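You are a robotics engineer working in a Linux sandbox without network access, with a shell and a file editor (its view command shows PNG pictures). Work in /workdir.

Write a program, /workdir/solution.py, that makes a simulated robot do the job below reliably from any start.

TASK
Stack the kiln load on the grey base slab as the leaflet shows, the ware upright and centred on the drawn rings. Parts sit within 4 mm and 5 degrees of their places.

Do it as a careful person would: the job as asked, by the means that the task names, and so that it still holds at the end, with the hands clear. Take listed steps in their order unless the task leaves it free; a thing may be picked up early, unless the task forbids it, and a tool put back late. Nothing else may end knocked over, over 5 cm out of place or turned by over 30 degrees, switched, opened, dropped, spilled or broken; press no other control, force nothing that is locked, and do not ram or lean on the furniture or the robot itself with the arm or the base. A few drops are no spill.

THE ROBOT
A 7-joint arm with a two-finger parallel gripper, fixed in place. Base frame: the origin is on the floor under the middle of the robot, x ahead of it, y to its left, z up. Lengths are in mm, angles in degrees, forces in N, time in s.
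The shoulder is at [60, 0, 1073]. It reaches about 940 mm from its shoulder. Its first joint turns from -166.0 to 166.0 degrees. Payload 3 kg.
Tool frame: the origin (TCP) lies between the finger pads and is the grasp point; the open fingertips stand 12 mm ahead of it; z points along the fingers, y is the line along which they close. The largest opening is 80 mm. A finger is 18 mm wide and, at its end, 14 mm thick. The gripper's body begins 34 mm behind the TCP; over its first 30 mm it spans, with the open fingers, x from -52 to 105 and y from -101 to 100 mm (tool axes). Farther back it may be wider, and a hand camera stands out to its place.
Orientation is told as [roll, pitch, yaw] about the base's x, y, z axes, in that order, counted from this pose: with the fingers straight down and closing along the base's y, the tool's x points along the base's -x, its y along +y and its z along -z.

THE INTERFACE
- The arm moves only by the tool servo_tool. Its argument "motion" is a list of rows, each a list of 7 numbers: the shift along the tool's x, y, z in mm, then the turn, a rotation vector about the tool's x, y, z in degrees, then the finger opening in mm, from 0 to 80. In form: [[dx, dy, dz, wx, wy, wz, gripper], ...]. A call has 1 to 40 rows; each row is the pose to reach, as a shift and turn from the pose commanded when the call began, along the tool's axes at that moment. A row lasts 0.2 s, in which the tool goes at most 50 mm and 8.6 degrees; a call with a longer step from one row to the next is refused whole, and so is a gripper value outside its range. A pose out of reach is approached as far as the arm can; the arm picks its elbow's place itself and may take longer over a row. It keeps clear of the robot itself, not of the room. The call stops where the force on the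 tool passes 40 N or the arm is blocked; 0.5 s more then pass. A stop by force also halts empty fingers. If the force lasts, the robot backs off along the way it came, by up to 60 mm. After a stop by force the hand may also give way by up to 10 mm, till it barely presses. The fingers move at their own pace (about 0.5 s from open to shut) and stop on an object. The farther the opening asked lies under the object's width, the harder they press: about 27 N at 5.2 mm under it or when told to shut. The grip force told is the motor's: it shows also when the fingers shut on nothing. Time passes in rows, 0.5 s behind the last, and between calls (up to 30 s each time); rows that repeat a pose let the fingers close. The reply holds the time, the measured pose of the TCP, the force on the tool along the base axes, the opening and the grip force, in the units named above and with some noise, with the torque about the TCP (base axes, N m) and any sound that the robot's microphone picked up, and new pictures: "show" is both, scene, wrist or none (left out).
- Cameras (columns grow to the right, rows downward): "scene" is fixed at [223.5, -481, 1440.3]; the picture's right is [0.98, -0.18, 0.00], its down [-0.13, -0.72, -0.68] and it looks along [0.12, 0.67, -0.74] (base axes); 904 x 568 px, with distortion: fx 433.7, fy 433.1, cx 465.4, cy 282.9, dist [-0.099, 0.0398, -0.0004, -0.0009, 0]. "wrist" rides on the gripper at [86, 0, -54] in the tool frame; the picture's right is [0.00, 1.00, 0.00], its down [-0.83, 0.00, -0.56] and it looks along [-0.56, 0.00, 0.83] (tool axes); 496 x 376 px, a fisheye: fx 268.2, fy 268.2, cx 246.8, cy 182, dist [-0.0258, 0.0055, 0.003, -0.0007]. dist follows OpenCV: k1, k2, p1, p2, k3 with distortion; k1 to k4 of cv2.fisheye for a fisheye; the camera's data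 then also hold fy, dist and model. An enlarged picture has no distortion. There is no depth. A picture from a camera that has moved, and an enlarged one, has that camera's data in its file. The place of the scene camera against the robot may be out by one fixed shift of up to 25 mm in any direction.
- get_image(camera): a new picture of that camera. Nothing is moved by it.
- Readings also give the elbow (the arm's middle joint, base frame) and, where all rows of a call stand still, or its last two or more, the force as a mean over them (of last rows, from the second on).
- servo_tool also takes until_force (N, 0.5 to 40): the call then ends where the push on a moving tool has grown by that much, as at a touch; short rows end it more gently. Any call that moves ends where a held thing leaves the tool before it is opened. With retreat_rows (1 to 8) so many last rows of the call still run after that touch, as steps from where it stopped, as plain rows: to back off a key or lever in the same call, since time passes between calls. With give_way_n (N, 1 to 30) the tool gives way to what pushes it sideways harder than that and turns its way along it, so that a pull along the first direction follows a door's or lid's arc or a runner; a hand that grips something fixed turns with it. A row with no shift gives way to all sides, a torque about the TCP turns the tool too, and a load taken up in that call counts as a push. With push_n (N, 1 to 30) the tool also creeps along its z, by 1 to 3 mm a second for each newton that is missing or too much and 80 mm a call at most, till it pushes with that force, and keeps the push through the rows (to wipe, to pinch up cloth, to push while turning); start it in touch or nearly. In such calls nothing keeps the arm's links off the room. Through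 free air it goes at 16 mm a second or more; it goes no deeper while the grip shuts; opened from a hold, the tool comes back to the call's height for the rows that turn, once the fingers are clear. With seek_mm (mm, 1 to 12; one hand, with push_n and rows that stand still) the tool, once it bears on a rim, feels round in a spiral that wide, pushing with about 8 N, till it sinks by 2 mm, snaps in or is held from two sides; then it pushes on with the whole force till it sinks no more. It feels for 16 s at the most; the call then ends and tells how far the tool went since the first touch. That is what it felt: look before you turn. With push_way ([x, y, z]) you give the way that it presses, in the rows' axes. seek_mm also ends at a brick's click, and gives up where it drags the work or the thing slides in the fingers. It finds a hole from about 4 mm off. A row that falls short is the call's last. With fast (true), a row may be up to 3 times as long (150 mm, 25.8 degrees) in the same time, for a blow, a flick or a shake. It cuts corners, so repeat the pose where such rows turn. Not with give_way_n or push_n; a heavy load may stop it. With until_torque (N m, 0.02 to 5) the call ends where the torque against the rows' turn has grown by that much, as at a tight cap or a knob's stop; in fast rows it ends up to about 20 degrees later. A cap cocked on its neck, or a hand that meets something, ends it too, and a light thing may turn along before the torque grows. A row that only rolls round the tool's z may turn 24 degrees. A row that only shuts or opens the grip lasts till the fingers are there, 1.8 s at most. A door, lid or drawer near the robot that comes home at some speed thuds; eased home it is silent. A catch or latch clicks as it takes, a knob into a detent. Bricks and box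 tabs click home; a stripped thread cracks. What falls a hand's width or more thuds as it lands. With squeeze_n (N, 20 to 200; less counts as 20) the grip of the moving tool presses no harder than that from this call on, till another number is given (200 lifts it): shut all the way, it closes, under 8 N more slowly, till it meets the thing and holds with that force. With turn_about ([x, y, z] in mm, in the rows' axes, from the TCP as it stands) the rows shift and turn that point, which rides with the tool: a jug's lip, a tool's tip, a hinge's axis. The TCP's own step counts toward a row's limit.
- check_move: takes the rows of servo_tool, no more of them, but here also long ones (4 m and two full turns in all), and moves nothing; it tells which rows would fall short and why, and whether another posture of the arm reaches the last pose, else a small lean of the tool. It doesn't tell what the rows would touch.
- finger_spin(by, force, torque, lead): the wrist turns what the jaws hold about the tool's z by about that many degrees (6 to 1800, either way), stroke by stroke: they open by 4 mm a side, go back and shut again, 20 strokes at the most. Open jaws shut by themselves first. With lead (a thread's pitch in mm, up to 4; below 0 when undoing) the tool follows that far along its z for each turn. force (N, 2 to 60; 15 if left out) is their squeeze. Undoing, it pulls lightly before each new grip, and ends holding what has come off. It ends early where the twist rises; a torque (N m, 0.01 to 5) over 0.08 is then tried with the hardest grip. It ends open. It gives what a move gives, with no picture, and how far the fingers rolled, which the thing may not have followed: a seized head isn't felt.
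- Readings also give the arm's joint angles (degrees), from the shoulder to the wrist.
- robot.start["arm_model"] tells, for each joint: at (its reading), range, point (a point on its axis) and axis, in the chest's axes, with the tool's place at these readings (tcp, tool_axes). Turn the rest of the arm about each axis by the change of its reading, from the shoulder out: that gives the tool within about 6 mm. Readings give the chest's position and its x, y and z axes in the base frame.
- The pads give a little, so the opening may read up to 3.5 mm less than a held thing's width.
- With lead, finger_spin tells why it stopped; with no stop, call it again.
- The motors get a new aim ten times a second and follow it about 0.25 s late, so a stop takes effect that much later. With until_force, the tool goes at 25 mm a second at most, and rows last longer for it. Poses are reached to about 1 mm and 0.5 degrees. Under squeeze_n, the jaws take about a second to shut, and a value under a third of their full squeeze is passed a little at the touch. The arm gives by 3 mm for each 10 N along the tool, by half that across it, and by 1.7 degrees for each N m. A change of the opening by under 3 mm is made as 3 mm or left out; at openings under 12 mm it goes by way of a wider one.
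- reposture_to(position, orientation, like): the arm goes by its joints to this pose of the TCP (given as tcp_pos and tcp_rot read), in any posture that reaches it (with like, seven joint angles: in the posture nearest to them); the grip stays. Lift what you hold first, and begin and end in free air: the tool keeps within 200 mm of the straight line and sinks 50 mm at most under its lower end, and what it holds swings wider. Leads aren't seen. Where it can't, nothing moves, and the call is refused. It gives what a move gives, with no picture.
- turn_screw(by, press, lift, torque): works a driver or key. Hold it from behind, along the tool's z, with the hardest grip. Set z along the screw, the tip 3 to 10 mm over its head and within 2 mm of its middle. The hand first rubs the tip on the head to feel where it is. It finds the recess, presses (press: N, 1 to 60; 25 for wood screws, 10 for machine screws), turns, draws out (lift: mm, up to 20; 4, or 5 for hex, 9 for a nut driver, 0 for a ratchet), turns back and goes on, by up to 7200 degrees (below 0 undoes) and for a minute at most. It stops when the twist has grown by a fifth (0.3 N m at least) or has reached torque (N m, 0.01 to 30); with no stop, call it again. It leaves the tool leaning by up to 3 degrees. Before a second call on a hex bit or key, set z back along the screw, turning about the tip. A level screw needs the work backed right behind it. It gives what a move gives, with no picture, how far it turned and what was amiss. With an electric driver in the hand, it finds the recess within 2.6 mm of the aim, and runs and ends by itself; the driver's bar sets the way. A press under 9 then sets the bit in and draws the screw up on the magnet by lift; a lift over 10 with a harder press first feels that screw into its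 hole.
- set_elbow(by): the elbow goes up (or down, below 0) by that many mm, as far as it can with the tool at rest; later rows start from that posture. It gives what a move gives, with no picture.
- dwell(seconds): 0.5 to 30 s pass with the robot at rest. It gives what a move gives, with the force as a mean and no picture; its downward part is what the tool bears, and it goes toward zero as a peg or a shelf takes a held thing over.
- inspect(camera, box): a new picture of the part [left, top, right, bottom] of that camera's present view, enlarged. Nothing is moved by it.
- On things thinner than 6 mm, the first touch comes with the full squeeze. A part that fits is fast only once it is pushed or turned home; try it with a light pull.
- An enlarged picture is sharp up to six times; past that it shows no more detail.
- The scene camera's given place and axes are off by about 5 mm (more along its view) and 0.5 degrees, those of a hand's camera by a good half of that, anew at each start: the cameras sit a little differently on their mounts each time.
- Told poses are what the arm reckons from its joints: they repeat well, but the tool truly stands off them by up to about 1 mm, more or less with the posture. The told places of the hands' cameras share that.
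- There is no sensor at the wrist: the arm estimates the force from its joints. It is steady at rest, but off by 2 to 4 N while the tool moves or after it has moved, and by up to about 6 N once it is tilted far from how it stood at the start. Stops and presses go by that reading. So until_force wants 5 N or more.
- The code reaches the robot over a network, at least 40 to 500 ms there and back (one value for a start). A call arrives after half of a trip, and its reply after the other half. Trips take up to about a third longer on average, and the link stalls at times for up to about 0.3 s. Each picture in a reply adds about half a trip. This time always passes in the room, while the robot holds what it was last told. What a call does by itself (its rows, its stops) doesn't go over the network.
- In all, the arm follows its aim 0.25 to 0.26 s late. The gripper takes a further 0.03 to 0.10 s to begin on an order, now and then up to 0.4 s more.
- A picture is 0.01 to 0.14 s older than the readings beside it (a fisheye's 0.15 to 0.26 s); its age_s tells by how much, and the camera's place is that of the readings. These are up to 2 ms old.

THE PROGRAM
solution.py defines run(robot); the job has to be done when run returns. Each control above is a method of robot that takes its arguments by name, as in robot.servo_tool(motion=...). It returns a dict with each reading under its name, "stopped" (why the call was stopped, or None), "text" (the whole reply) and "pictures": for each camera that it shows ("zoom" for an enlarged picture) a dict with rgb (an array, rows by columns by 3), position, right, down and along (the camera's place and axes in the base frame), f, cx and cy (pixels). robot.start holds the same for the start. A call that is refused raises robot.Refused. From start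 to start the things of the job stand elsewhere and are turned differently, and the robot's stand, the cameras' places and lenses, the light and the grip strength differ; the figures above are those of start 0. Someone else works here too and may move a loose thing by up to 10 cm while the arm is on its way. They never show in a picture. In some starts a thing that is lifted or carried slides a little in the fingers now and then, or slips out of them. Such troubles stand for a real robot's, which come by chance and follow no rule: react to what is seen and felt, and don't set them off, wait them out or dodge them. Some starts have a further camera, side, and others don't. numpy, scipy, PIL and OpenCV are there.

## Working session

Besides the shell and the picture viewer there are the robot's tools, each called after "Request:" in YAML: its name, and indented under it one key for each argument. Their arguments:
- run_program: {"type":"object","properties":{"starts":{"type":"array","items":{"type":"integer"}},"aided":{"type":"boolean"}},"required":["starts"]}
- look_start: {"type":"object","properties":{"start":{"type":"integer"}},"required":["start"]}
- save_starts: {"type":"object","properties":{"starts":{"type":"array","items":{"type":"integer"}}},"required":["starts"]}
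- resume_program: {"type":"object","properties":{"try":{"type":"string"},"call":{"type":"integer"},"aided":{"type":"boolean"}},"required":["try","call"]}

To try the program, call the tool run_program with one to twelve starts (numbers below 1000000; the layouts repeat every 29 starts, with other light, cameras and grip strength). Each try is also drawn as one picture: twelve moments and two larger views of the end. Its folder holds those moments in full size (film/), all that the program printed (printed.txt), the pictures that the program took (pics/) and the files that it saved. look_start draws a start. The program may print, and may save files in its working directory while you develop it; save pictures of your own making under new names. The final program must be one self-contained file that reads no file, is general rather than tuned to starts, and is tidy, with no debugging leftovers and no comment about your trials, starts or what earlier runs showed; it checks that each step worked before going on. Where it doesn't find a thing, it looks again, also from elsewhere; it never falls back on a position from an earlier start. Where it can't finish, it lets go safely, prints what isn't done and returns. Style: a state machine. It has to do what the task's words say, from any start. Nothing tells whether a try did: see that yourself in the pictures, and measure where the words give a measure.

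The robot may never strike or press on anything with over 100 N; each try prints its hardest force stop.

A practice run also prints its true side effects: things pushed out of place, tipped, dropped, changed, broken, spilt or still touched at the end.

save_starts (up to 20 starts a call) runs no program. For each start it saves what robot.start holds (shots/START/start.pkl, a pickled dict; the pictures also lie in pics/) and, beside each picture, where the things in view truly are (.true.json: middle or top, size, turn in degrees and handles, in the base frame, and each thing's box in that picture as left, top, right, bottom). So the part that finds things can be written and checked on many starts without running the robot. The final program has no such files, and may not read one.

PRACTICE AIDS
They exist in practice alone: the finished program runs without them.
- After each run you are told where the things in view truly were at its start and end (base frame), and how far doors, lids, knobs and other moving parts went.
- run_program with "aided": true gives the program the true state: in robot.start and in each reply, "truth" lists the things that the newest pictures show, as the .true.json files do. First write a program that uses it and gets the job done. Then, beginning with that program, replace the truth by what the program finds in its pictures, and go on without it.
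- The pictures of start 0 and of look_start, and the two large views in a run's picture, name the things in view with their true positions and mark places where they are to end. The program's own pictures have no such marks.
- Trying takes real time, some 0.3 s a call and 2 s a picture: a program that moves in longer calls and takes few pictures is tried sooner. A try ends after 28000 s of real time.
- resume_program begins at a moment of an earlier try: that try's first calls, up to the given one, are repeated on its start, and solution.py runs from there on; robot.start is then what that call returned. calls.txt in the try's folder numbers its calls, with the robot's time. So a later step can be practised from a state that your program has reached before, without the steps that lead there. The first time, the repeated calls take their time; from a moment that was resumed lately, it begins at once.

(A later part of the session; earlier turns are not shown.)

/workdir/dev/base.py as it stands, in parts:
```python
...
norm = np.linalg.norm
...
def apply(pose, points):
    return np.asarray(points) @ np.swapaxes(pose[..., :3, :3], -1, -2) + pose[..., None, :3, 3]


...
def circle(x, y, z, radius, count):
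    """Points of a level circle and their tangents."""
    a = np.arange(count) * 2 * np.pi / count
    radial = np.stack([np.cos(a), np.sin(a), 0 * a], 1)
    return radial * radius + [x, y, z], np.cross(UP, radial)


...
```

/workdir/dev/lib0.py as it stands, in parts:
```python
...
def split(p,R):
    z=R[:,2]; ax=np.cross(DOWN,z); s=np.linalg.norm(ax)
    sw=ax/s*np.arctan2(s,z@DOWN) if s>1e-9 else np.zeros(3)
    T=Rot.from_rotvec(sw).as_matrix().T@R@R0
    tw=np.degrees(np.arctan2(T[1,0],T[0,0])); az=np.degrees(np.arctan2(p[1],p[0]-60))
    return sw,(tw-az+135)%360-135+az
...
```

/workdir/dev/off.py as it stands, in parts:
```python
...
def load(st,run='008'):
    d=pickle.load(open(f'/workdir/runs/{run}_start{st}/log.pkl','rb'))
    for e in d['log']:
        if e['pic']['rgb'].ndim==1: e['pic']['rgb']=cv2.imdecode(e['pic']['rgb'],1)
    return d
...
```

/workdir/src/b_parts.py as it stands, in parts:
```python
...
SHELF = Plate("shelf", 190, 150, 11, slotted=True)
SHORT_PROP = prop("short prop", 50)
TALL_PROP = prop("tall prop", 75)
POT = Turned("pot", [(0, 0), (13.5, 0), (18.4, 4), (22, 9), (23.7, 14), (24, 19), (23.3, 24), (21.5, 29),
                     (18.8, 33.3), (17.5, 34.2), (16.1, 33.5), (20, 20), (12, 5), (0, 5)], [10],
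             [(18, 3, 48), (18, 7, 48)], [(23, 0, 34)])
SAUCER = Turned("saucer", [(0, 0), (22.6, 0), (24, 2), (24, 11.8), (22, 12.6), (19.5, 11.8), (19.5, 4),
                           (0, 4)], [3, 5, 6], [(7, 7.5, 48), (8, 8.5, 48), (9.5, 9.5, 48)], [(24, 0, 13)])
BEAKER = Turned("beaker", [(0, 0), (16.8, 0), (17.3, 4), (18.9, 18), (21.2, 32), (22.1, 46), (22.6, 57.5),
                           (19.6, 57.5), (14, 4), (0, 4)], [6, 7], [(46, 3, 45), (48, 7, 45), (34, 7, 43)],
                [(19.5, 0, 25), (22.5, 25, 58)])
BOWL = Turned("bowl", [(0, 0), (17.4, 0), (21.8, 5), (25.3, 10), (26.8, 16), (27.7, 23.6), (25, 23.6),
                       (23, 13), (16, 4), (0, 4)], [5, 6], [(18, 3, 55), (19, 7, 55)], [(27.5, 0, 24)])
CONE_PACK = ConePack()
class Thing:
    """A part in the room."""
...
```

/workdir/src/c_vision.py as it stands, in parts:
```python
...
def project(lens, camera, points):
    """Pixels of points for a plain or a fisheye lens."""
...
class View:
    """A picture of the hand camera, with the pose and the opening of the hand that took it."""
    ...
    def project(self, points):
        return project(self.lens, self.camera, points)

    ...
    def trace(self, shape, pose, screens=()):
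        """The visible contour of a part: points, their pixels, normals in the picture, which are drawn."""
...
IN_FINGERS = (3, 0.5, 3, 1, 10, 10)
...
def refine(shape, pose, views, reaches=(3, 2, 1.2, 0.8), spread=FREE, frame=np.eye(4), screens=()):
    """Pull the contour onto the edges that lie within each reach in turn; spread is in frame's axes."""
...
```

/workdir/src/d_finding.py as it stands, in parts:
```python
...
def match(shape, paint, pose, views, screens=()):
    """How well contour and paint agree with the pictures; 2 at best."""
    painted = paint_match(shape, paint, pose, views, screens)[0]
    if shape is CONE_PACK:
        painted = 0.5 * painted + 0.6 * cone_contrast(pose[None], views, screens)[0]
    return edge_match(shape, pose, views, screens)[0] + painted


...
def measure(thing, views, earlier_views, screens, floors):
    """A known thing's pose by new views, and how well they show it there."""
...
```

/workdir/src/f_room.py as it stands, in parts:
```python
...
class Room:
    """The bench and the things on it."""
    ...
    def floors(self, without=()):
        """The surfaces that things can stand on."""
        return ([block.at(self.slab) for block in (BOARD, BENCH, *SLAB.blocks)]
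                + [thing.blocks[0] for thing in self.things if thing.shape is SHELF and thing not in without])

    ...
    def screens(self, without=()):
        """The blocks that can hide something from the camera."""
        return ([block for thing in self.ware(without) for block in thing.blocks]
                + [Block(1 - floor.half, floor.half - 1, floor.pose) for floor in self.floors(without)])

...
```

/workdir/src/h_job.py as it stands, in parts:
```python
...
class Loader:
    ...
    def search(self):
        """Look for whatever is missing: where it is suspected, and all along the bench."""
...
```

Request:
run_program:
  starts: [5,0,1]

```text
start 5: the program ran to its end; ended at 659 s after 406 calls; force stops 0; side effects: none; picture: runs/019_start5/film.png
truly, at the start (base frame, mm): short kiln prop middle [489.0, 526.0, 777.0], turned 29.0 degrees; short kiln prop middle [424.0, 426.0, 777.0], turned -146.0 degrees; short kiln prop middle [379.0, 508.0, 777.0], turned -177.0 degrees; slotted kiln shelf middle [600.0, 445.0, 763.0], turned -90.0 degrees; tall kiln prop middle [375.0, 86.0, 789.0], turned -174.0 degrees; tall kiln prop middle [631.0, -57.0, 789.0], turned -58.0 degrees; tall kiln prop middle [460.0, 25.0, 789.0], turned -148.0 degrees; slotted kiln shelf middle [600.0, -185.0, 763.0], turned -90.0 degrees; unfired pinch pot middle [555.0, 290.0, 759.0], turned -90.0 degrees; unfired pinch pot middle [466.0, 327.0, 760.0], turned 66.0 degrees; unfired pinch pot middle [640.0, 290.0, 759.0], turned -90.0 degrees; drip saucer middle [374.0, 29.0, 748.0], turned -100.0 degrees; unfired beaker middle [555.0, -30.0, 771.0], turned -90.0 degrees; drip saucer middle [407.0, -144.0, 748.0], turned 165.0 degrees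; unfired beaker middle [407.0, -50.0, 771.0], turned -95.0 degrees; cone pack middle [422.0, -227.0, 767.0], turned 42.0 degrees
truly, at the end (base frame, mm): short kiln prop middle [515.0, 56.0, 799.0], turned 174.0 degrees; slotted kiln shelf middle [570.0, 130.0, 819.0], turned -90.0 degrees; tall kiln prop middle [515.0, 56.0, 872.0], turned 175.0 degrees; tall kiln prop middle [514.0, 205.0, 872.0], turned -29.0 degrees; tall kiln prop middle [626.0, 130.0, 872.0], turned -138.0 degrees; slotted kiln shelf middle [570.0, 130.0, 905.0], turned -90.0 degrees; unfired pinch pot middle [613.0, 68.0, 782.0], turned 36.0 degrees; drip saucer middle [612.0, 68.0, 831.0], turned -130.0 degrees; unfired beaker middle [612.0, 194.0, 859.0], turned -70.0 degrees; drip saucer middle [611.0, 193.0, 831.0], turned -154.0 degrees; unfired beaker middle [612.0, 68.0, 859.0], turned -75.0 degrees; cone pack middle [525.0, 129.0, 850.0], turned -91.0 degrees; unfired salt dish middle [523.0, 129.0, 923.0], turned 28.0 degrees; base slab middle [570.0, 130.0, 757.0], turned -90.0 degrees; kiln stack board middle [525.0, 130.0, 744.0], turned -90.0 degrees
The kiln load is stacked.

start 0: the program ran to its end; ended at 654 s after 427 calls; force stops 0; side effects: none; picture: runs/019_start0/film.png
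truly, at the start (base frame, mm): short kiln prop middle [393.0, 486.0, 777.0], turned 43.0 degrees; short kiln prop middle [491.0, 643.0, 742.0], turned -179.0 degrees; short kiln prop middle [391.0, 301.0, 777.0], turned 88.0 degrees; slotted kiln shelf middle [600.0, 495.0, 763.0], turned -90.0 degrees; tall kiln prop middle [405.0, -8.0, 789.0], turned -77.0 degrees; tall kiln prop middle [419.0, -68.0, 789.0], turned -154.0 degrees; tall kiln prop middle [409.0, -183.0, 789.0], turned -30.0 degrees; slotted kiln shelf middle [600.0, -135.0, 763.0], turned -90.0 degrees; unfired pinch pot middle [528.0, 334.0, 759.0], turned 106.0 degrees; unfired pinch pot middle [411.0, 374.0, 760.0], turned 132.0 degrees; unfired pinch pot middle [461.0, 487.0, 759.0], turned -169.0 degrees; drip saucer middle [448.0, 211.0, 748.0], turned -177.0 degrees; unfired beaker middle [374.0, 153.0, 771.0], turned 78.0 degrees; drip saucer middle [419.0, 78.0, 748.0], turned -113.0 degrees; unfired beaker middle [660.0, 37.0, 771.0], turned 8.0 degrees; cone pack middle [495.0, 0.0, 767.0], turned 104.0 degrees
truly, at the end (base frame, mm): short kiln prop middle [514.0, 105.0, 799.0], turned -79.0 degrees; short kiln prop middle [514.0, 255.0, 799.0], turned 78.0 degrees; slotted kiln shelf middle [570.0, 181.0, 819.0], turned -90.0 degrees; tall kiln prop middle [626.0, 181.0, 872.0], turned -58.0 degrees; tall kiln prop middle [514.0, 255.0, 872.0], turned -113.0 degrees; tall kiln prop middle [514.0, 105.0, 873.0], turned 9.0 degrees; slotted kiln shelf middle [570.0, 180.0, 905.0], turned -90.0 degrees; unfired pinch pot middle [612.0, 119.0, 782.0], turned 103.0 degrees; unfired pinch pot middle [522.0, 181.0, 781.0], turned 161.0 degrees; drip saucer middle [611.0, 117.0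, 831.0], turned -140.0 degrees; unfired beaker middle [612.0, 243.0, 859.0], turned 78.0 degrees; drip saucer middle [611.0, 244.0, 831.0], turned -143.0 degrees; unfired beaker middle [611.0, 117.0, 859.0], turned 48.0 degrees; cone pack middle [522.0, 182.0, 850.0], turned -89.0 degrees; unfired salt dish middle [524.0, 181.0, 923.0], turned -38.0 degrees; base slab middle [570.0, 180.0, 757.0], turned -90.0 degrees
check: a cone pack is not where it was
carry: the cone pack has slid in the fingers
The kiln load is stacked.

start 1: the program ran to its end; ended at 599 s after 421 calls; force stops 0; side effects: none; picture: runs/019_start1/film.png
truly, at the start (base frame, mm): short kiln prop middle [680.0, 499.0, 777.0], turned 63.0 degrees; short kiln prop middle [579.0, 545.0, 777.0], turned -88.0 degrees; short kiln prop middle [676.0, 556.0, 777.0], turned -74.0 degrees; slotted kiln shelf middle [800.0, 495.0, 763.0], turned -90.0 degrees; tall kiln prop middle [667.0, -134.0, 789.0], turned 67.0 degrees; tall kiln prop middle [660.0, -36.0, 789.0], turned -172.0 degrees; tall kiln prop middle [636.0, 105.0, 789.0], turned 134.0 degrees; slotted kiln shelf middle [800.0, -135.0, 763.0], turned -90.0 degrees; unfired pinch pot middle [601.0, 367.0, 759.0], turned 157.0 degrees; unfired pinch pot middle [570.0, 465.0, 760.0], turned -50.0 degrees; unfired pinch pot middle [826.0, 332.0, 759.0], turned -162.0 degrees; drip saucer middle [746.0, 32.0, 748.0], turned 42.0 degrees; unfired beaker middle [585.0, -94.0, 771.0], turned -144.0 degrees; drip saucer middle [556.0, 71.0, 747.0], turned -96.0 degrees; unfired beaker middle [840.0, 20.0, 771.0], turned -90.0 degrees; cone pack middle [543.0, 255.0, 761.0], turned -177.0 degrees
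truly, at the end (base frame, mm): short kiln prop middle [714.0, 255.0, 799.0], turned 44.0 degrees; short kiln prop middle [715.0, 106.0, 799.0], turned -104.0 degrees; slotted kiln shelf middle [769.0, 180.0, 905.0], turned -90.0 degrees; tall kiln prop middle [715.0, 254.0, 872.0], turned 97.0 degrees; tall kiln prop middle [715.0, 105.0, 872.0], turned -162.0 degrees; tall kiln prop middle [826.0, 180.0, 872.0], turned 134.0 degrees; slotted kiln shelf middle [770.0, 180.0, 819.0], turned -90.0 degrees; unfired pinch pot middle [811.0, 244.0, 781.0], turned 138.0 degrees; unfired pinch pot middle [723.0, 181.0, 781.0], turned -145.0 degrees; drip saucer middle [812.0, 243.0, 831.0], turned -42.0 degrees; unfired beaker middle [810.0, 243.0, 859.0], turned -113.0 degrees; drip saucer middle [813.0, 118.0, 831.0], turned 123.0 degrees; unfired beaker middle [812.0, 118.0, 859.0], turned -19.0 degrees; cone pack middle [723.0, 178.0, 850.0], turned -88.0 degrees; unfired salt dish middle [723.0, 181.0, 923.0], turned -177.0 degrees; base slab middle [770.0, 180.0, 757.0], turned -90.0 degrees
carry: the pot has slid in the fingers
The kiln load is stacked.
```

```bash
cd /workdir; cat > dev/sum.py <<'EOF'
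import sys,re,glob,numpy as np
for d in sys.argv[1:]:
    L=open(d+'/trace.txt').read().split('\n'); print('==',d,[l for l in L if l.startswith('END')])
    step=''; placed=[]; cr=0; low=[]; first=[]
    for n,l in enumerate(L,1):
        m=re.match(r'([A-Z_]+) (.*?) ?\[',l)
        if m: state,step=m.group(1),m.group(2)
        if 'cannot reach' in l:
            cr+=1
            if cr==1: print(n,l[:200])
        if l.startswith('   placed'):
            e=float(l.split()[-1].split('/')[0]); placed.append(e)
            if e>2: print(n,l)
        if '!!' in l or 'LOST' in l or 'heard' in l or 'passed its limit' in l or 'changed by' in l or 'blocked' in l or 'left the' in l: print(n,state,step,re.sub(r' q \[.*?\]','',l)[:190])
        if l.startswith('   plan'):
            c=float(re.search(r'cost ([\d.]+)',l).group(1))
            if c>6 or ' t0.0 ' not in l.split('->')[0]: print(n,l[:150])
        if 'inhand' in l:
            v=[float(x) for x in re.findall(r'-?\d+\.\d*',l)]
            if 'later' in l and (np.linalg.norm(v[1:4])>1.1 or np.linalg.norm(v[4:7])>2.2) or 'first' in l and (np.linalg.norm(v[1:4])>3 or np.linalg.norm(v[4:7])>5) or v[0]<1.35: print(n,step,l)
        if l.startswith('   seen'):
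            low+=[f'{n}:{x}' for x in l.split()[1:] if float(x.split('=')[1].split('(')[0])<1.4]
        if l.startswith('   found') and '] t' in l: print(n,l[:400])
        if l.startswith('   missing') and l.count('[]')<2: print(n,l[:300])
    print('placed',len(placed),'max',max(placed,default=0),'mean %.1f'%np.mean(placed or [0]),'cannot',cr,'low',low[:12])
EOF
python3 dev/sum.py runs/019_start*
```

```text
== runs/019_start0 ['END 622s cpu 72']
29    found False ['potb=1.97', 'potg=1.96', 'beakeg=1.95', 'saucet=1.92', 'poty=1.92', 'saucet=1.92', 'beakeb=1.88', 'bowly=1.86', 'tall b=1.85', 'tall b=1.80', 'cone c=1.79', 'tall b=1.78', 'shortb=1.77', 'shortb=1.74', 'shortb=1.53[-440.1  -75.5  -29.7] t25.1 h-135']Traceback (most recent call last):
  File "/workdir/dev/sum.py", line 22, in <module>
    low+=[f'{n}:{x}' for x in l.split()[1:] if float(x.split('=')[1].split('(')[0])<1.4]
                                                     ~~~~~~~~~~~~^^^
IndexError: list index out of range
```

View /workdir/runs/019_start1/film.png

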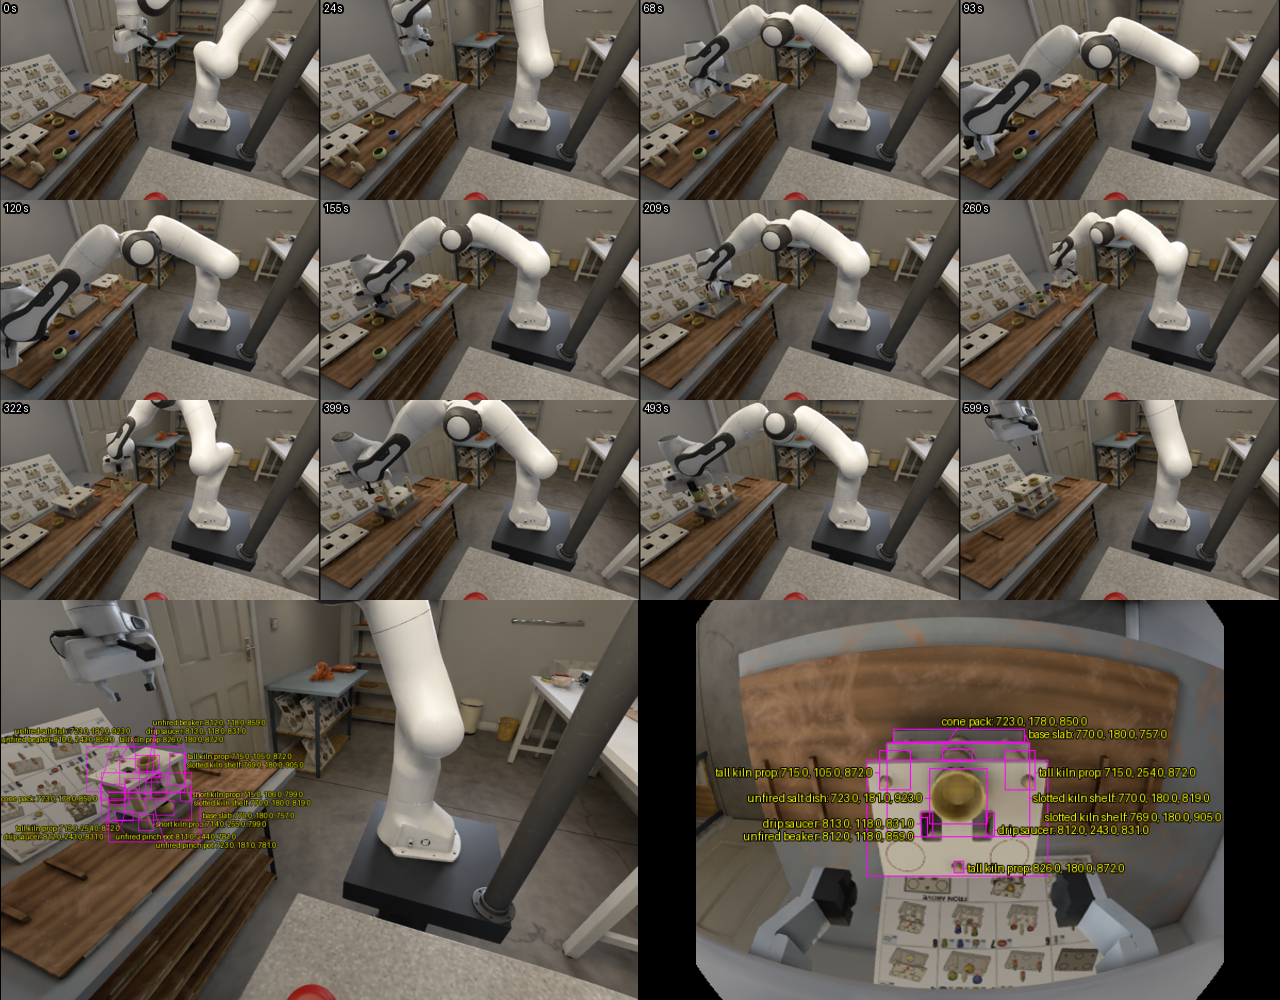

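```bash
cd /workdir; sed -i "s/for x in l.split()\[1:\] if float/for x in l.split()[1:] if '=' in x and float/" dev/sum.py; sed -i "s/if l.startswith('   found') and '\] t' in l: print(n,l\[:400\])/if l.startswith('   found') and '] t' in l: print(n,l[:14],[x for x in l.split(\"', '\") if '] t' in x])/" dev/sum.py; python3 dev/sum.py runs/019_start*
```

```text
== runs/019_start0 ['END 622s cpu 72']
29    found False ["shortb=1.53[-440.1  -75.5  -29.7] t25.1 h-135']"]
117 CHECK left short prop    LOST [('cone pack', 'clay', '[179.7 -75.9 -22. ] t0.0 h-166')]
118 CHECK left short prop    !! Trouble('a cone pack is not where it was')
147    plan short prop [-427.   -79.7  -16.3] t93.0 h-1 -> [-120.  -105.    -9.5] t90.0 h0 cost 20.5 w25 lean 90
180    placed right short prop [-2.5 -1.9 -0.5] 203.3/90.5
182    cannot reach would fall short: row 8, 9, 10 (row 8: joint 5, 6 at its end (1 is at the shoulder); short by 42.0 mm and 21.0 degrees; another posture of the arm reaches the last pose)
185    plan short prop [-122.3 -104.5   -7.4] t90.5 h3 -> [ 75. -56.   0.] t0.0 h-130 cost 16.2 w12 lean 60
381 back tall prop    inhand later 1.74 shift [-0.5  0.1  1.2] swing [-0.1  1.7  0. ] spin -0.0
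510 right saucer    inhand later 1.70 shift [-0.9  0.1  1.1] swing [-0.7  0.4  0.1] spin 2.8
521    plan cone pack [180.1 -75.5 -22. ] t0.0 h-167 -> [  0. -47.  61.] t0.0 h0 cost 6.9 w41.5 lean 15
540 front cone pack    inhand later 1.82 shift [-1.4 -0.   4.1] swing [-0.4 -1.6  0.1] spin -0.4
541 CARRY front cone pack    !! Trouble('the cone pack has slid in the fingers')
664    plan bowl [ -66.1 -218.2  -25.3] t28.8 h-90 -> [  0. -47. 147.] t0.0 h-120 cost 1.6 w55 lean 22
685 yellow bowl    inhand later 1.77 shift [ 0.5  0.1 -1.2] swing [-0.8 -0.1 -0.3] spin -2.2
placed 17 max 203.3 mean 12.6 cannot 4 low ['116:c=0.99(1.2/0)', '397:c=1.19(0.2/0)']
== runs/019_start1 ['END 571s cpu 69']
197 green pot    inhand later 1.84 shift [-0.5 -0.2  1. ] swing [ 0.5  1.2 -0. ] spin -1.8
208    placed green pot [-4.2 -1.9 -0. ] 4.6/0.0
241    plan pot [-152.6   56.7  -22. ] t0.0 h90 -> [  0. -47.   0.] t0.0 h100 cost 8.6 w48 lean 22
254 yellow pot    inhand first 1.50 shift [-4.1  0.8  2.6] swing [-1.4  4.7  0.6] spin 3.4
260 yellow pot    inhand later 1.68 shift [ 5.1 -0.7 -2.7] swing [ 0.8 -0.8 -0.4] spin -1.8
261 CARRY yellow pot    !! Trouble('the pot has slid in the fingers')
390    cannot reach would fall short: row 6, 7, 8, 9, 10, 11 (row 6: joint 7 at its end (1 is at the shoulder); short by 8.0 mm and 62.0 degrees; another posture of the arm reaches the last pose)
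421    plan saucer [ 108.9 -210.3  -23.8] t32.6 h-90 -> [-62.6  41.8  61. ] t0.0 h30 cost 4.4 w48 lean 15
461    plan saucer [ 108.6 -210.1  -22.4] t40.3 h-90 -> [63.4 41.8 61. ] t0.0 h130 cost 6.1 w48 lean 15
468    plan saucer [ 108.2 -210.7  -21.6] t32.3 h-90 -> [63.4 41.8 61. ] t0.0 h130 cost 4.5 w48 lean 15
500    plan cone pack [ -75.7 -214.9  -24.1] t28.8 h-86 -> [  0.4 -47.2  61. ] t0.0 h0 cost 5.5 w41.5 lean 0
607    plan shelf [-315.5   30.9    5.3] t0.0 h0 -> [  0.  -0. 147.] t0.0 h-0 cost 11.2 w54 lean 30
662 yellow bowl    inhand later 1.77 shift [-0.6 -0.1  1. ] swing [ 0.7  1.3 -0.2] spin -2.3
placed 18 max 4.6 mean 1.1 cannot 5 low ['153:c=1.12(1.7/4)', '278:c=1.25(1.9/3)']
== runs/019_start5 ['END 605s cpu 58']
232 yellow pot    inhand later 1.83 shift [-0.7  0.3  1.2] swing [-0.4  1.5 -0. ] spin -0.5
468 front cone pack    inhand later 1.83 shift [-1.1  0.1  0.8] swing [-0.  -0.8 -0. ] spin 0.3
478    placed front cone pack [-2.5 -2.3  0.1] 3.4/1.6
495 front cone pack    inhand first 1.80 shift [-3.4 -0.1  0.7] swing [-0.   1.2 -0. ] spin 1.5
511    placed front cone pack [1.7 1.6 0.1] 2.4/0.6
618    plan bowl [-155.6 -213.2  -23.9] t38.4 h-90 -> [  0. -47. 147.] t0.0 h-120 cost 2.2 w55 lean 30
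placed 18 max 3.4 mean 1.0 cannot 0 low ['517:c=1.15(0.8/6)']
```

```bash
cd /workdir; f() { sed -n "$2p" runs/$1/trace.txt | sed -E 's/ q \[[^]]*\]//; s/  \[\]$//' | cut -c1-170; }; f 019_start1 180,209; echo; f 019_start1 241,276; echo; f 019_start5 450,512
```

```text
   seen potg=1.95(0.9/0)
GRIP green pot [162s cpu 34]
   t166.9 [-284.9 -197.7   37.1] t0.1 h165 gap 61.4 gf 0.0 F [1.0, 0.9, 0.8]
   t169.3 [-285.5 -198.5   -0.8] t0.2 h165 gap 61.4 gf 0.1 F [0.4, 1.6, 0.4]
   view 31
   seen potg=1.86(0.1/0)
   t170.6 [-285.6 -198.6   -0.7] t0.4 h165 gap 61.4 gf 0.2 F [-0.7, -0.8, 2.2]
   t171.6 [-284.6 -197.9   -0.6] t0.2 h165 gap 61.4 gf 0.1 F [0.0, -1.1, 0.5]
   t172.6 [-284.9 -199.2   -1.8] t0.2 h165 gap 61.4 gf 0.1 F [0.9, -1.6, 0.2]
   t174.0 [-284.9 -199.2   -1.9] t0.2 h165 gap 47.3 gf 19.1 F [0.4, -1.6, 0.3]
   view 32
   inhand first 1.88 shift [-0.2 -0.8 -0.5] swing [ 0.7 -2.3 -0. ] spin 2.1
   t175.8 [-284.8 -198.9   23.3] t0.2 h165 gap 47.3 gf 19.2 F [0.0, 0.3, -0.6]
CARRY green pot [171s cpu 34]
   t180.3 [62.3 41.8 54.7] t0.1 h130 gap 47.3 gf 19.4 F [-0.1, 1.5, 0.3]
   t181.5 [63.1 42.7 38.8] t0.1 h130 gap 47.3 gf 19.1 F [0.3, 1.5, 1.0]
   view 33
   inhand later 1.84 shift [-0.5 -0.2  1. ] swing [ 0.5  1.2 -0. ] spin -1.8
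SET_DOWN green pot [178s cpu 35]
   t183.0 [63.8 40.2 34.8] t1.7 h128 gap 47.3 gf 19.2 F [0.6, 1.0, -1.2]
   t184.0 [64.3 41.6 33.7] t1.3 h128 gap 47.3 gf 19.2 F [1.1, 1.3, -0.1]
   t185.0 [63.2 41.3 33.7] t1.3 h128 gap 47.3 gf 19.5 F [1.2, 1.5, 0.7]
   t187.4 [64.4 41.1 22.6] t1.6 h128 gap 47.3 gf 18.7 F [-0.9, 1.6, -1.1]
   t188.6 [64.4 41.1 22.6] t1.6 h128 gap 57.2 gf 0.1 F [-0.8, 1.6, -0.9]
   t191.0 [65.1 41.5 92.6] t1.6 h128 gap 57.2 gf 0.1 F [0.5, 2.5, 0.5]
CHECK green pot [187s cpu 35]
   view 34
   seen potg=1.83(4.6/0) beakeb=1.95(1.3/0) bowly=1.81(1.2/0) shortb=1.71(1.1/0) shortb=1.83(0.7/0)
   placed green pot [-4.2 -1.9 -0. ] 4.6/0.0
CHOOSE green pot [188s cpu 35]

   plan pot [-152.6   56.7  -22. ] t0.0 h90 -> [  0. -47.   0.] t0.0 h100 cost 8.6 w48 lean 22
APPROACH yellow pot [207s cpu 37]
   t215.3 [-149.7   55.3   71.7] t22.0 h140 gap 61.2 gf 0.0 F [-0.8, 0.9, 0.5]
   view 40
   seen shelfg=1.64(3.3/0) bowly=1.82(1.3/0) poty=1.85(2.0/0)
GRIP yellow pot [209s cpu 37]
   t216.9 [-149.2   54.5   41.2] t22.0 h140 gap 61.2 gf 0.1 F [0.2, 0.9, 0.2]
   t219.2 [-148.5   53.8    2.1] t22.1 h140 gap 61.2 gf 0.0 F [2.2, 1.2, 1.0]
   view 41
   seen bowly=1.61(1.6/0) poty=1.46(0.5/0)
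   t220.6 [-148.8   54.9    2.2] t22.2 h139 gap 61.2 gf 0.0 F [2.4, 0.5, 0.9]
   t222.0 [-148.8   54.9    2.2] t22.1 h139 gap 47.3 gf 20.2 F [2.3, 0.6, 0.8]
   view 42
   inhand first 1.50 shift [-4.1  0.8  2.6] swing [-1.4  4.7  0.6] spin 3.4
   t223.9 [-149.3   55.2   27.6] t22.1 h139 gap 47.3 gf 19.9 F [-0.1, 1.7, 0.0]
CARRY yellow pot [217s cpu 38]
   t227.0 [  7.5 -52.3  59.1] t26.6 h154 gap 47.3 gf 19.5 F [-0.7, 1.4, 0.4]
   t228.3 [  8.8 -51.1  44.1] t26.6 h154 gap 47.3 gf 20.0 F [0.1, 4.0, 0.6]
   view 43
   inhand later 1.68 shift [ 5.1 -0.7 -2.7] swing [ 0.8 -0.8 -0.4] spin -1.8
   !! Trouble('the pot has slid in the fingers')
RECOVER yellow pot [223s cpu 38]
   t230.1 [  8.8 -51.3  63.8] t26.6 h154 gap 47.3 gf 20.2 F [-0.5, 0.3, 1.8]
CARRY yellow pot [225s cpu 38]
   t231.2 [  3.2 -48.9  57.7] t26.3 h157 gap 47.3 gf 20.4 F [-1.3, 1.3, 0.8]
   t232.4 [  2.3 -48.2  43.6] t26.0 h157 gap 47.3 gf 20.1 F [-1.8, 1.1, 2.0]
   view 44
   inhand later 1.83 shift [ 0.4 -0.2 -0.3] swing [-0.  0.  0.] spin 0.0
SET_DOWN yellow pot [228s cpu 39]
   t233.9 [  3.  -49.1  37.2] t26.0 h157 gap 47.3 gf 20.3 F [0.5, 2.2, 0.2]
   t234.9 [  3.  -49.1  37.2] t26.0 h157 gap 47.3 gf 19.5 F [0.6, 2.0, 0.3]
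   t235.9 [  2.7 -48.   37.2] t26.0 h157 gap 47.3 gf 19.6 F [1.0, 2.3, -0.2]
   t238.3 [  3.2 -48.9  26.5] t26.0 h157 gap 47.3 gf 20.2 F [0.3, 0.1, 0.6]
   t239.6 [  3.1 -47.9  26.2] t25.6 h157 gap 57.4 gf 0.1 F [-0.5, 0.6, 0.2]
   t242.0 [  3.6 -49.   95.9] t25.6 h157 gap 57.4 gf 0.1 F [-1.5, 0.7, -0.5]
CHECK yellow pot [236s cpu 39]

   view 72
   seen shelfg=1.64(0.9/0) beakeb=1.90(1.6/0) cone c=1.88(1.3/1)
GRIP front cone pack [414s cpu 47]
   t455.1 [ 357.4 -147.2   35.2] t0.2 h172 gap 53.8 gf 0.1 F [-0.9, 0.5, -0.7]
   t457.6 [ 356.1 -147.5   -3.4] t0.1 h172 gap 53.8 gf 0.0 F [-0.9, 0.5, -0.5]
   view 73
   seen cone c=1.89(0.1/0)
   t459.2 [ 357.5 -146.7   -2. ] t0.1 h172 gap 53.8 gf 0.0 F [-0.5, 0.7, -1.5]
   t460.4 [ 357.3 -147.6   -3.1] t0.1 h172 gap 53.8 gf 0.0 F [-0.1, 1.2, -0.8]
   t461.6 [ 357.  -147.3   -2.9] t0.4 h172 gap 53.8 gf 0.0 F [-0.3, 1.0, -1.3]
   t463.4 [ 357.  -147.4   -2.9] t0.3 h172 gap 38.5 gf 17.2 F [0.1, 1.4, -1.3]
   view 74
   inhand first 1.89 shift [ 1.  -0.2 -0.5] swing [-0.1  1.8 -0. ] spin 0.2
   t465.5 [ 356.4 -147.5   21.7] t0.4 h172 gap 38.5 gf 17.5 F [-1.2, 1.4, -2.7]
CARRY front cone pack [424s cpu 47]
   t472.2 [  0.1 -46.4 115.1] t0.5 h40 gap 38.5 gf 17.8 F [-1.4, 1.3, -0.8]
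   t473.6 [  0.4 -46.8  98.8] t0.1 h40 gap 38.5 gf 17.6 F [-1.7, 2.0, -0.8]
   view 75
   inhand later 1.83 shift [-1.1  0.1  0.8] swing [-0.  -0.8 -0. ] spin 0.3
SET_DOWN front cone pack [432s cpu 48]
   t475.4 [ -1.  -48.1  94.4] t1.2 h40 gap 38.5 gf 17.4 F [-0.1, 1.4, -1.8]
   t476.6 [ -0.6 -47.3  94.2] t1.2 h40 gap 38.5 gf 18.2 F [-0.9, 1.3, -1.6]
   t479.2 [ -0.3 -47.5  81.9] t1.2 h41 gap 38.5 gf 17.9 F [0.1, 1.5, -0.9]
   t480.4 [ -0.3 -47.5  82. ] t1.2 h41 gap 50.5 gf 0.1 F [0.1, 1.7, -0.8]
   t483.0 [ -0.3 -47.9 151.9] t1.2 h41 gap 50.5 gf 0.1 F [-0.6, 1.2, -1.3]
CHECK front cone pack [438s cpu 48]
   view 76
   seen beakeb=1.88(1.4/0) saucet=1.86(2.2/0) saucet=1.86(0.5/0) cone c=1.61(3.4/2) tall b=1.75(0.3/0)
   placed front cone pack [-2.5 -2.3  0.1] 3.4/1.6
CHOOSE front cone pack [439s cpu 48]
   plan cone pack [ -2.5 -49.3  61.1] t0.0 h2 -> [  0. -47.  61.] t0.0 h0 cost 0.0 w41.5 lean 0
APPROACH front cone pack [440s cpu 48]
   t485.3 [ -2.7 -49.5 149.9] t0.2 h41 gap 54.5 gf 0.0 F [-0.6, 1.4, -1.8]
   view 77
   seen beakeb=1.89(1.5/0) saucet=1.86(0.3/0) cone c=1.64(0.3/0) tall b=1.74(0.4/0)
GRIP front cone pack [441s cpu 49]
   t487.4 [ -2.1 -49.6 117.6] t0.3 h42 gap 54.5 gf 0.1 F [-1.0, 0.4, 0.6]
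   t489.9 [ -3.1 -48.8  80.4] t0.2 h42 gap 54.5 gf 0.0 F [-0.8, 0.7, 0.4]
   view 78
   seen beakeb=1.89(1.2/0) cone c=1.78(0.3/1)
   t491.7 [ -2.3 -49.2  80.3] t0.5 h42 gap 54.5 gf 0.2 F [-0.9, 0.9, -0.5]
   t492.9 [ -2.7 -49.9  80.3] t0.3 h42 gap 54.5 gf 0.1 F [-0.5, 1.3, -0.8]
   t494.1 [ -2.8 -49.3  79.6] t0.2 h42 gap 54.5 gf 0.0 F [-0.6, 0.5, -1.2]
   t496.0 [ -2.8 -49.3  79.6] t0.2 h42 gap 38.5 gf 19.0 F [-0.3, 0.6, -0.9]
   view 79
   inhand first 1.80 shift [-3.4 -0.1  0.7] swing [-0.   1.2 -0. ] spin 1.5
   t498.3 [ -2.8 -49.  105. ] t0.2 h42 gap 38.5 gf 19.3 F [-0.6, 0.6, -1.5]
CARRY front cone pack [455s cpu 49]
   t499.5 [ -0.1 -47.5 114. ] t0.2 h40 gap 38.5 gf 19.0 F [-2.2, 1.5, -1.6]
   t500.8 [  0.  -47.1  97.9] t0.2 h40 gap 38.5 gf 18.7 F [-1.5, 1.9, -1.6]
   view 80
   inhand later 1.80 shift [ 0.5 -0.  -0.5] swing [-0.1 -0.2 -0. ] spin -0.6
SET_DOWN front cone pack [458s cpu 50]
   t502.6 [  0.2 -46.3  92.4] t0.2 h40 gap 38.5 gf 18.8 F [-1.4, 1.1, -0.5]
   t503.8 [  0.  -46.9  92.7] t0.2 h40 gap 38.5 gf 18.6 F [-0.9, 0.4, -0.2]
   t506.4 [ -0.6 -46.8  80.9] t0.2 h40 gap 38.5 gf 18.7 F [-0.5, 1.2, -1.4]
   t507.7 [ -0.6 -46.8  81. ] t0.2 h40 gap 50.5 gf 0.0 F [-0.6, 1.1, -1.0]
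   t510.3 [ -0.5 -46.9 151. ] t0.2 h40 gap 50.5 gf 0.0 F [-0.7, 1.1, -2.1]
CHECK front cone pack [465s cpu 50]
   view 81
   seen beakeb=1.89(0.8/0) saucet=1.85(0.7/0) cone c=1.74(2.3/1) tall b=1.77(0.4/0)
   placed front cone pack [1.7 1.6 0.1] 2.4/0.6
CHOOSE front cone pack [466s cpu 50]
```

```bash
cd /workdir; cat >> dev/off.py <<'EOF'
SHN={s.name:s for s in (SHORT_PROP,TALL_PROP,POT,SAUCER,BEAKER,CONE_PACK,BOWL,SHELF)}
_logs={}
def entry(run,k):
    if run not in _logs: _logs[run]=pickle.load(open(f'/workdir/runs/{run}/log.pkl','rb'))
    e=_logs[run][k]; pic=dict(e['pic']); pic['rgb']=cv2.imdecode(pic['rgb'],1)
    room=Room(e['slab'],[Thing(SHN[n],c,p) for n,c,p in e['things']],True) if e['slab'] is not None else None
    v=View(pic,e['tool'],e['gap'],e['mount'],e['grey']); v.rgb=pic['rgb']; v.tag=e['tag']
    return e,v,room
def crop(v,items,size=370,screens=()):
    P=np.vstack([v.project(apply(p,s.skin)) for s,p,*c in items]); c=(P.min(0)+P.max(0))/2; h=np.ptp(P,axis=0).max()/2+14; k=size/(2*h)
    M=np.array([[k,0,size/2-k*c[0]],[0,k,size/2-k*c[1]]]); im=cv2.warpAffine(v.rgb[...,::-1],M,(size,size),flags=cv2.INTER_CUBIC)
    im=np.clip(im*(125/im.mean()),0,255).astype(np.uint8)
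    for s,p,col in items:
        for u in v.trace(s,p,screens)[1]@M[:,:2].T+M[:,2]: cv2.circle(im,(int(u[0]*16),int(u[1]*16)),20,col,-1,16,4)
    return im
def sheet(ims,n=4,path='/workdir/pics/v.png'):
    ims=list(ims)
    while len(ims)%n: ims.append(np.zeros_like(ims[0]))
    cv2.imwrite(path,np.vstack([np.hstack(ims[i:i+n]) for i in range(0,len(ims),n)]))
EOF
cat > dev/t1.py <<'EOF'
exec(open('/workdir/dev/off.py').read())
ims=[]
for run,ks in (('019_start5',(76,78,79,81)),('019_start1',(34,36,42,43))):
  for k in ks:
    e,v,room=entry(run,k); th=room.things[e['move'][0]]; sc=room.screens((th,))
    if e['holding']:
        p0=v.tool@e['move'][1]; p=refine(th.shape,p0,[v],(4,2.5,1.5,0.8),IN_FINGERS,v.tool,sc)
    else:
        p0=th.pose; s,p=measure(th,[v],(),sc,room.floors((th,)))
    ims.append(crop(v,[(th.shape,p0,(0,255,0)),(th.shape,p,(0,0,255))],screens=sc))
sheet(ims)
EOF
OMP_NUM_THREADS=1 python3 dev/t1.py; sed -n 209,240p runs/019_start1/trace.txt | grep -v "^   t[0-9]" | cut -c1-150
```

```text
CHOOSE green pot [188s cpu 35]
   plan pot [66.8 44.6 -0. ] t0.0 h-170 -> [63. 42.  0.] t0.0 h-170 cost 0.0 w48 lean 0
APPROACH green pot [188s cpu 35]
   view 35
   seen potg=1.94(0.4/0) beakeb=1.96(1.0/0) bowly=1.82(1.9/0) shortb=1.74(1.5/0) shortb=1.83(0.9/0)
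GRIP green pot [189s cpu 36]
   view 36
   seen potg=1.78(0.1/0)
   view 37
   inhand first 1.84 shift [-0.4 -0.7 -0.3] swing [ 0.7 -2.1  0. ] spin 2.3
CARRY green pot [196s cpu 36]
   view 38
   inhand later 1.81 shift [-0.   0.  -0.2] swing [-0.1 -0.4 -0. ] spin 0.0
SET_DOWN green pot [199s cpu 36]
CHECK green pot [205s cpu 36]
   view 39
   seen potg=1.94(1.7/0) beakeb=1.96(1.1/0) bowly=1.77(1.8/0) shortb=1.72(1.0/0) shortb=1.74(1.2/0) shortb=1.83(0.6/0)
   placed green pot [-0.1 -1.7 -0. ] 1.7/0.0
CHOOSE green pot [206s cpu 37]
```

View /workdir/pics/v.png

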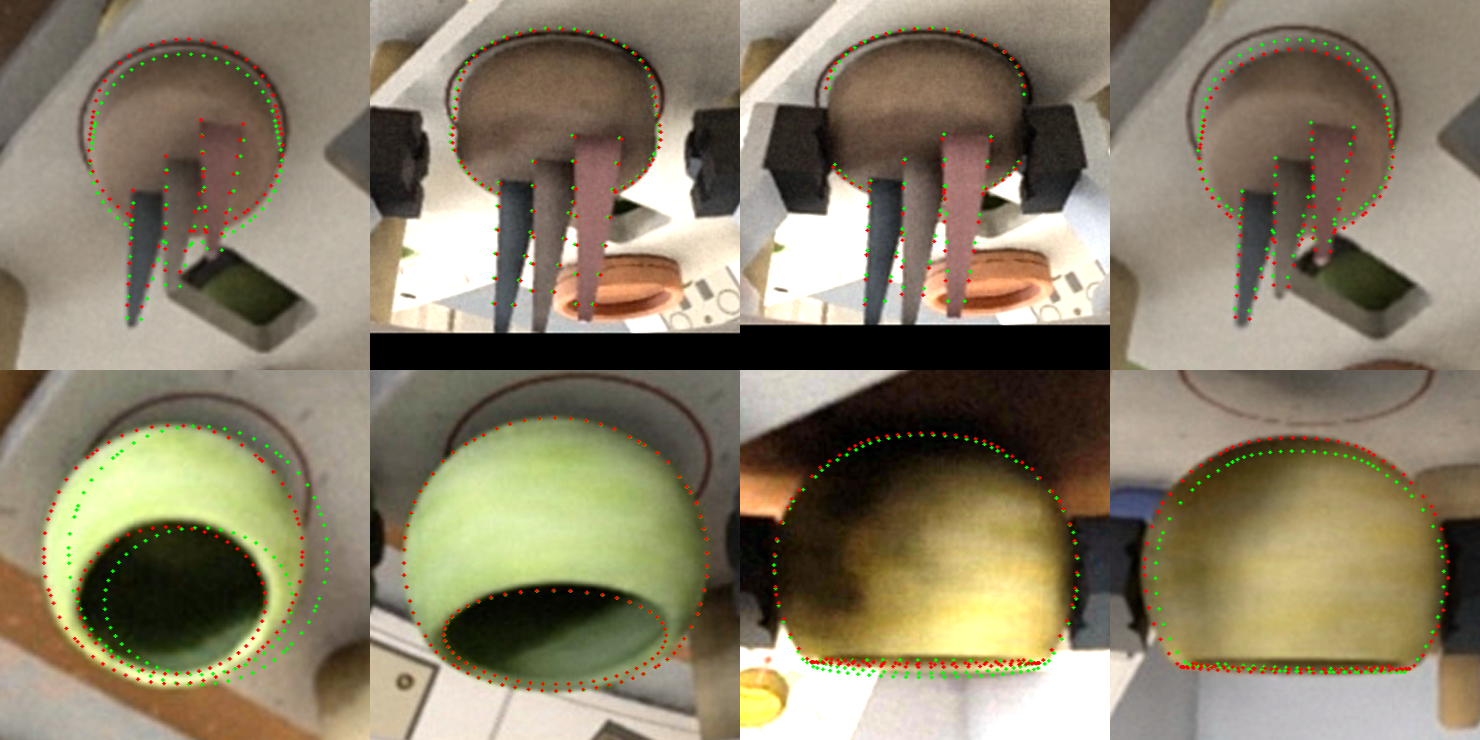

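```bash
cd /workdir; ls; wc -l src/*.py; ls dev runs | head -80; cat dev/build.sh
```

```text
dev
pics
runs
shots
solution.py
src
start0
  105 src/a_geometry.py
  250 src/b_parts.py
   37 src/b_steps.py
  245 src/c_vision.py
  135 src/d_finding.py
  163 src/e_arm.py
   88 src/f_room.py
  197 src/g_planning.py
  399 src/h_job.py
 1619 total
dev:
a.jpg
a.png
b.jpg
base.py
board.py
build.sh
cal0.py
cal1.py
col.py
col2.py
collect.py
cone.py
det.py
gt.pkl
gt.py
lib0.py
log23.pkl
m0.jpg
m12.jpg
m18.jpg
m24.jpg
m6.jpg
meas.py
mont.py
off.py
plan.py
plan2.py
plan3.py
pm.py
solution_009.py
sum.py
sv.py
t1.py
trace.py
tri.py
views.py

runs:
003_start0
004_start23
005_start23
006_start23
007_start23
008_start24
008_start29
008_start30
008_start31
008_start33
008_start35
008_start41
008_start43
008_start45
008_start48
008_start51
008_start55
009_start5
010_start5
011_start5
012_start5
013_start5
014_start5
015_start5
016_start5
017_start5
018_start5
019_start0
019_start1
019_start5
#!/bin/sh
cd /workdir; if [ "$1" = final ]; then cat src/*.py > solution.py; else cat src/*.py dev/trace.py $1 > solution.py; fi; python3 -c "exec(open('solution.py').read())" && wc -l solution.py
```

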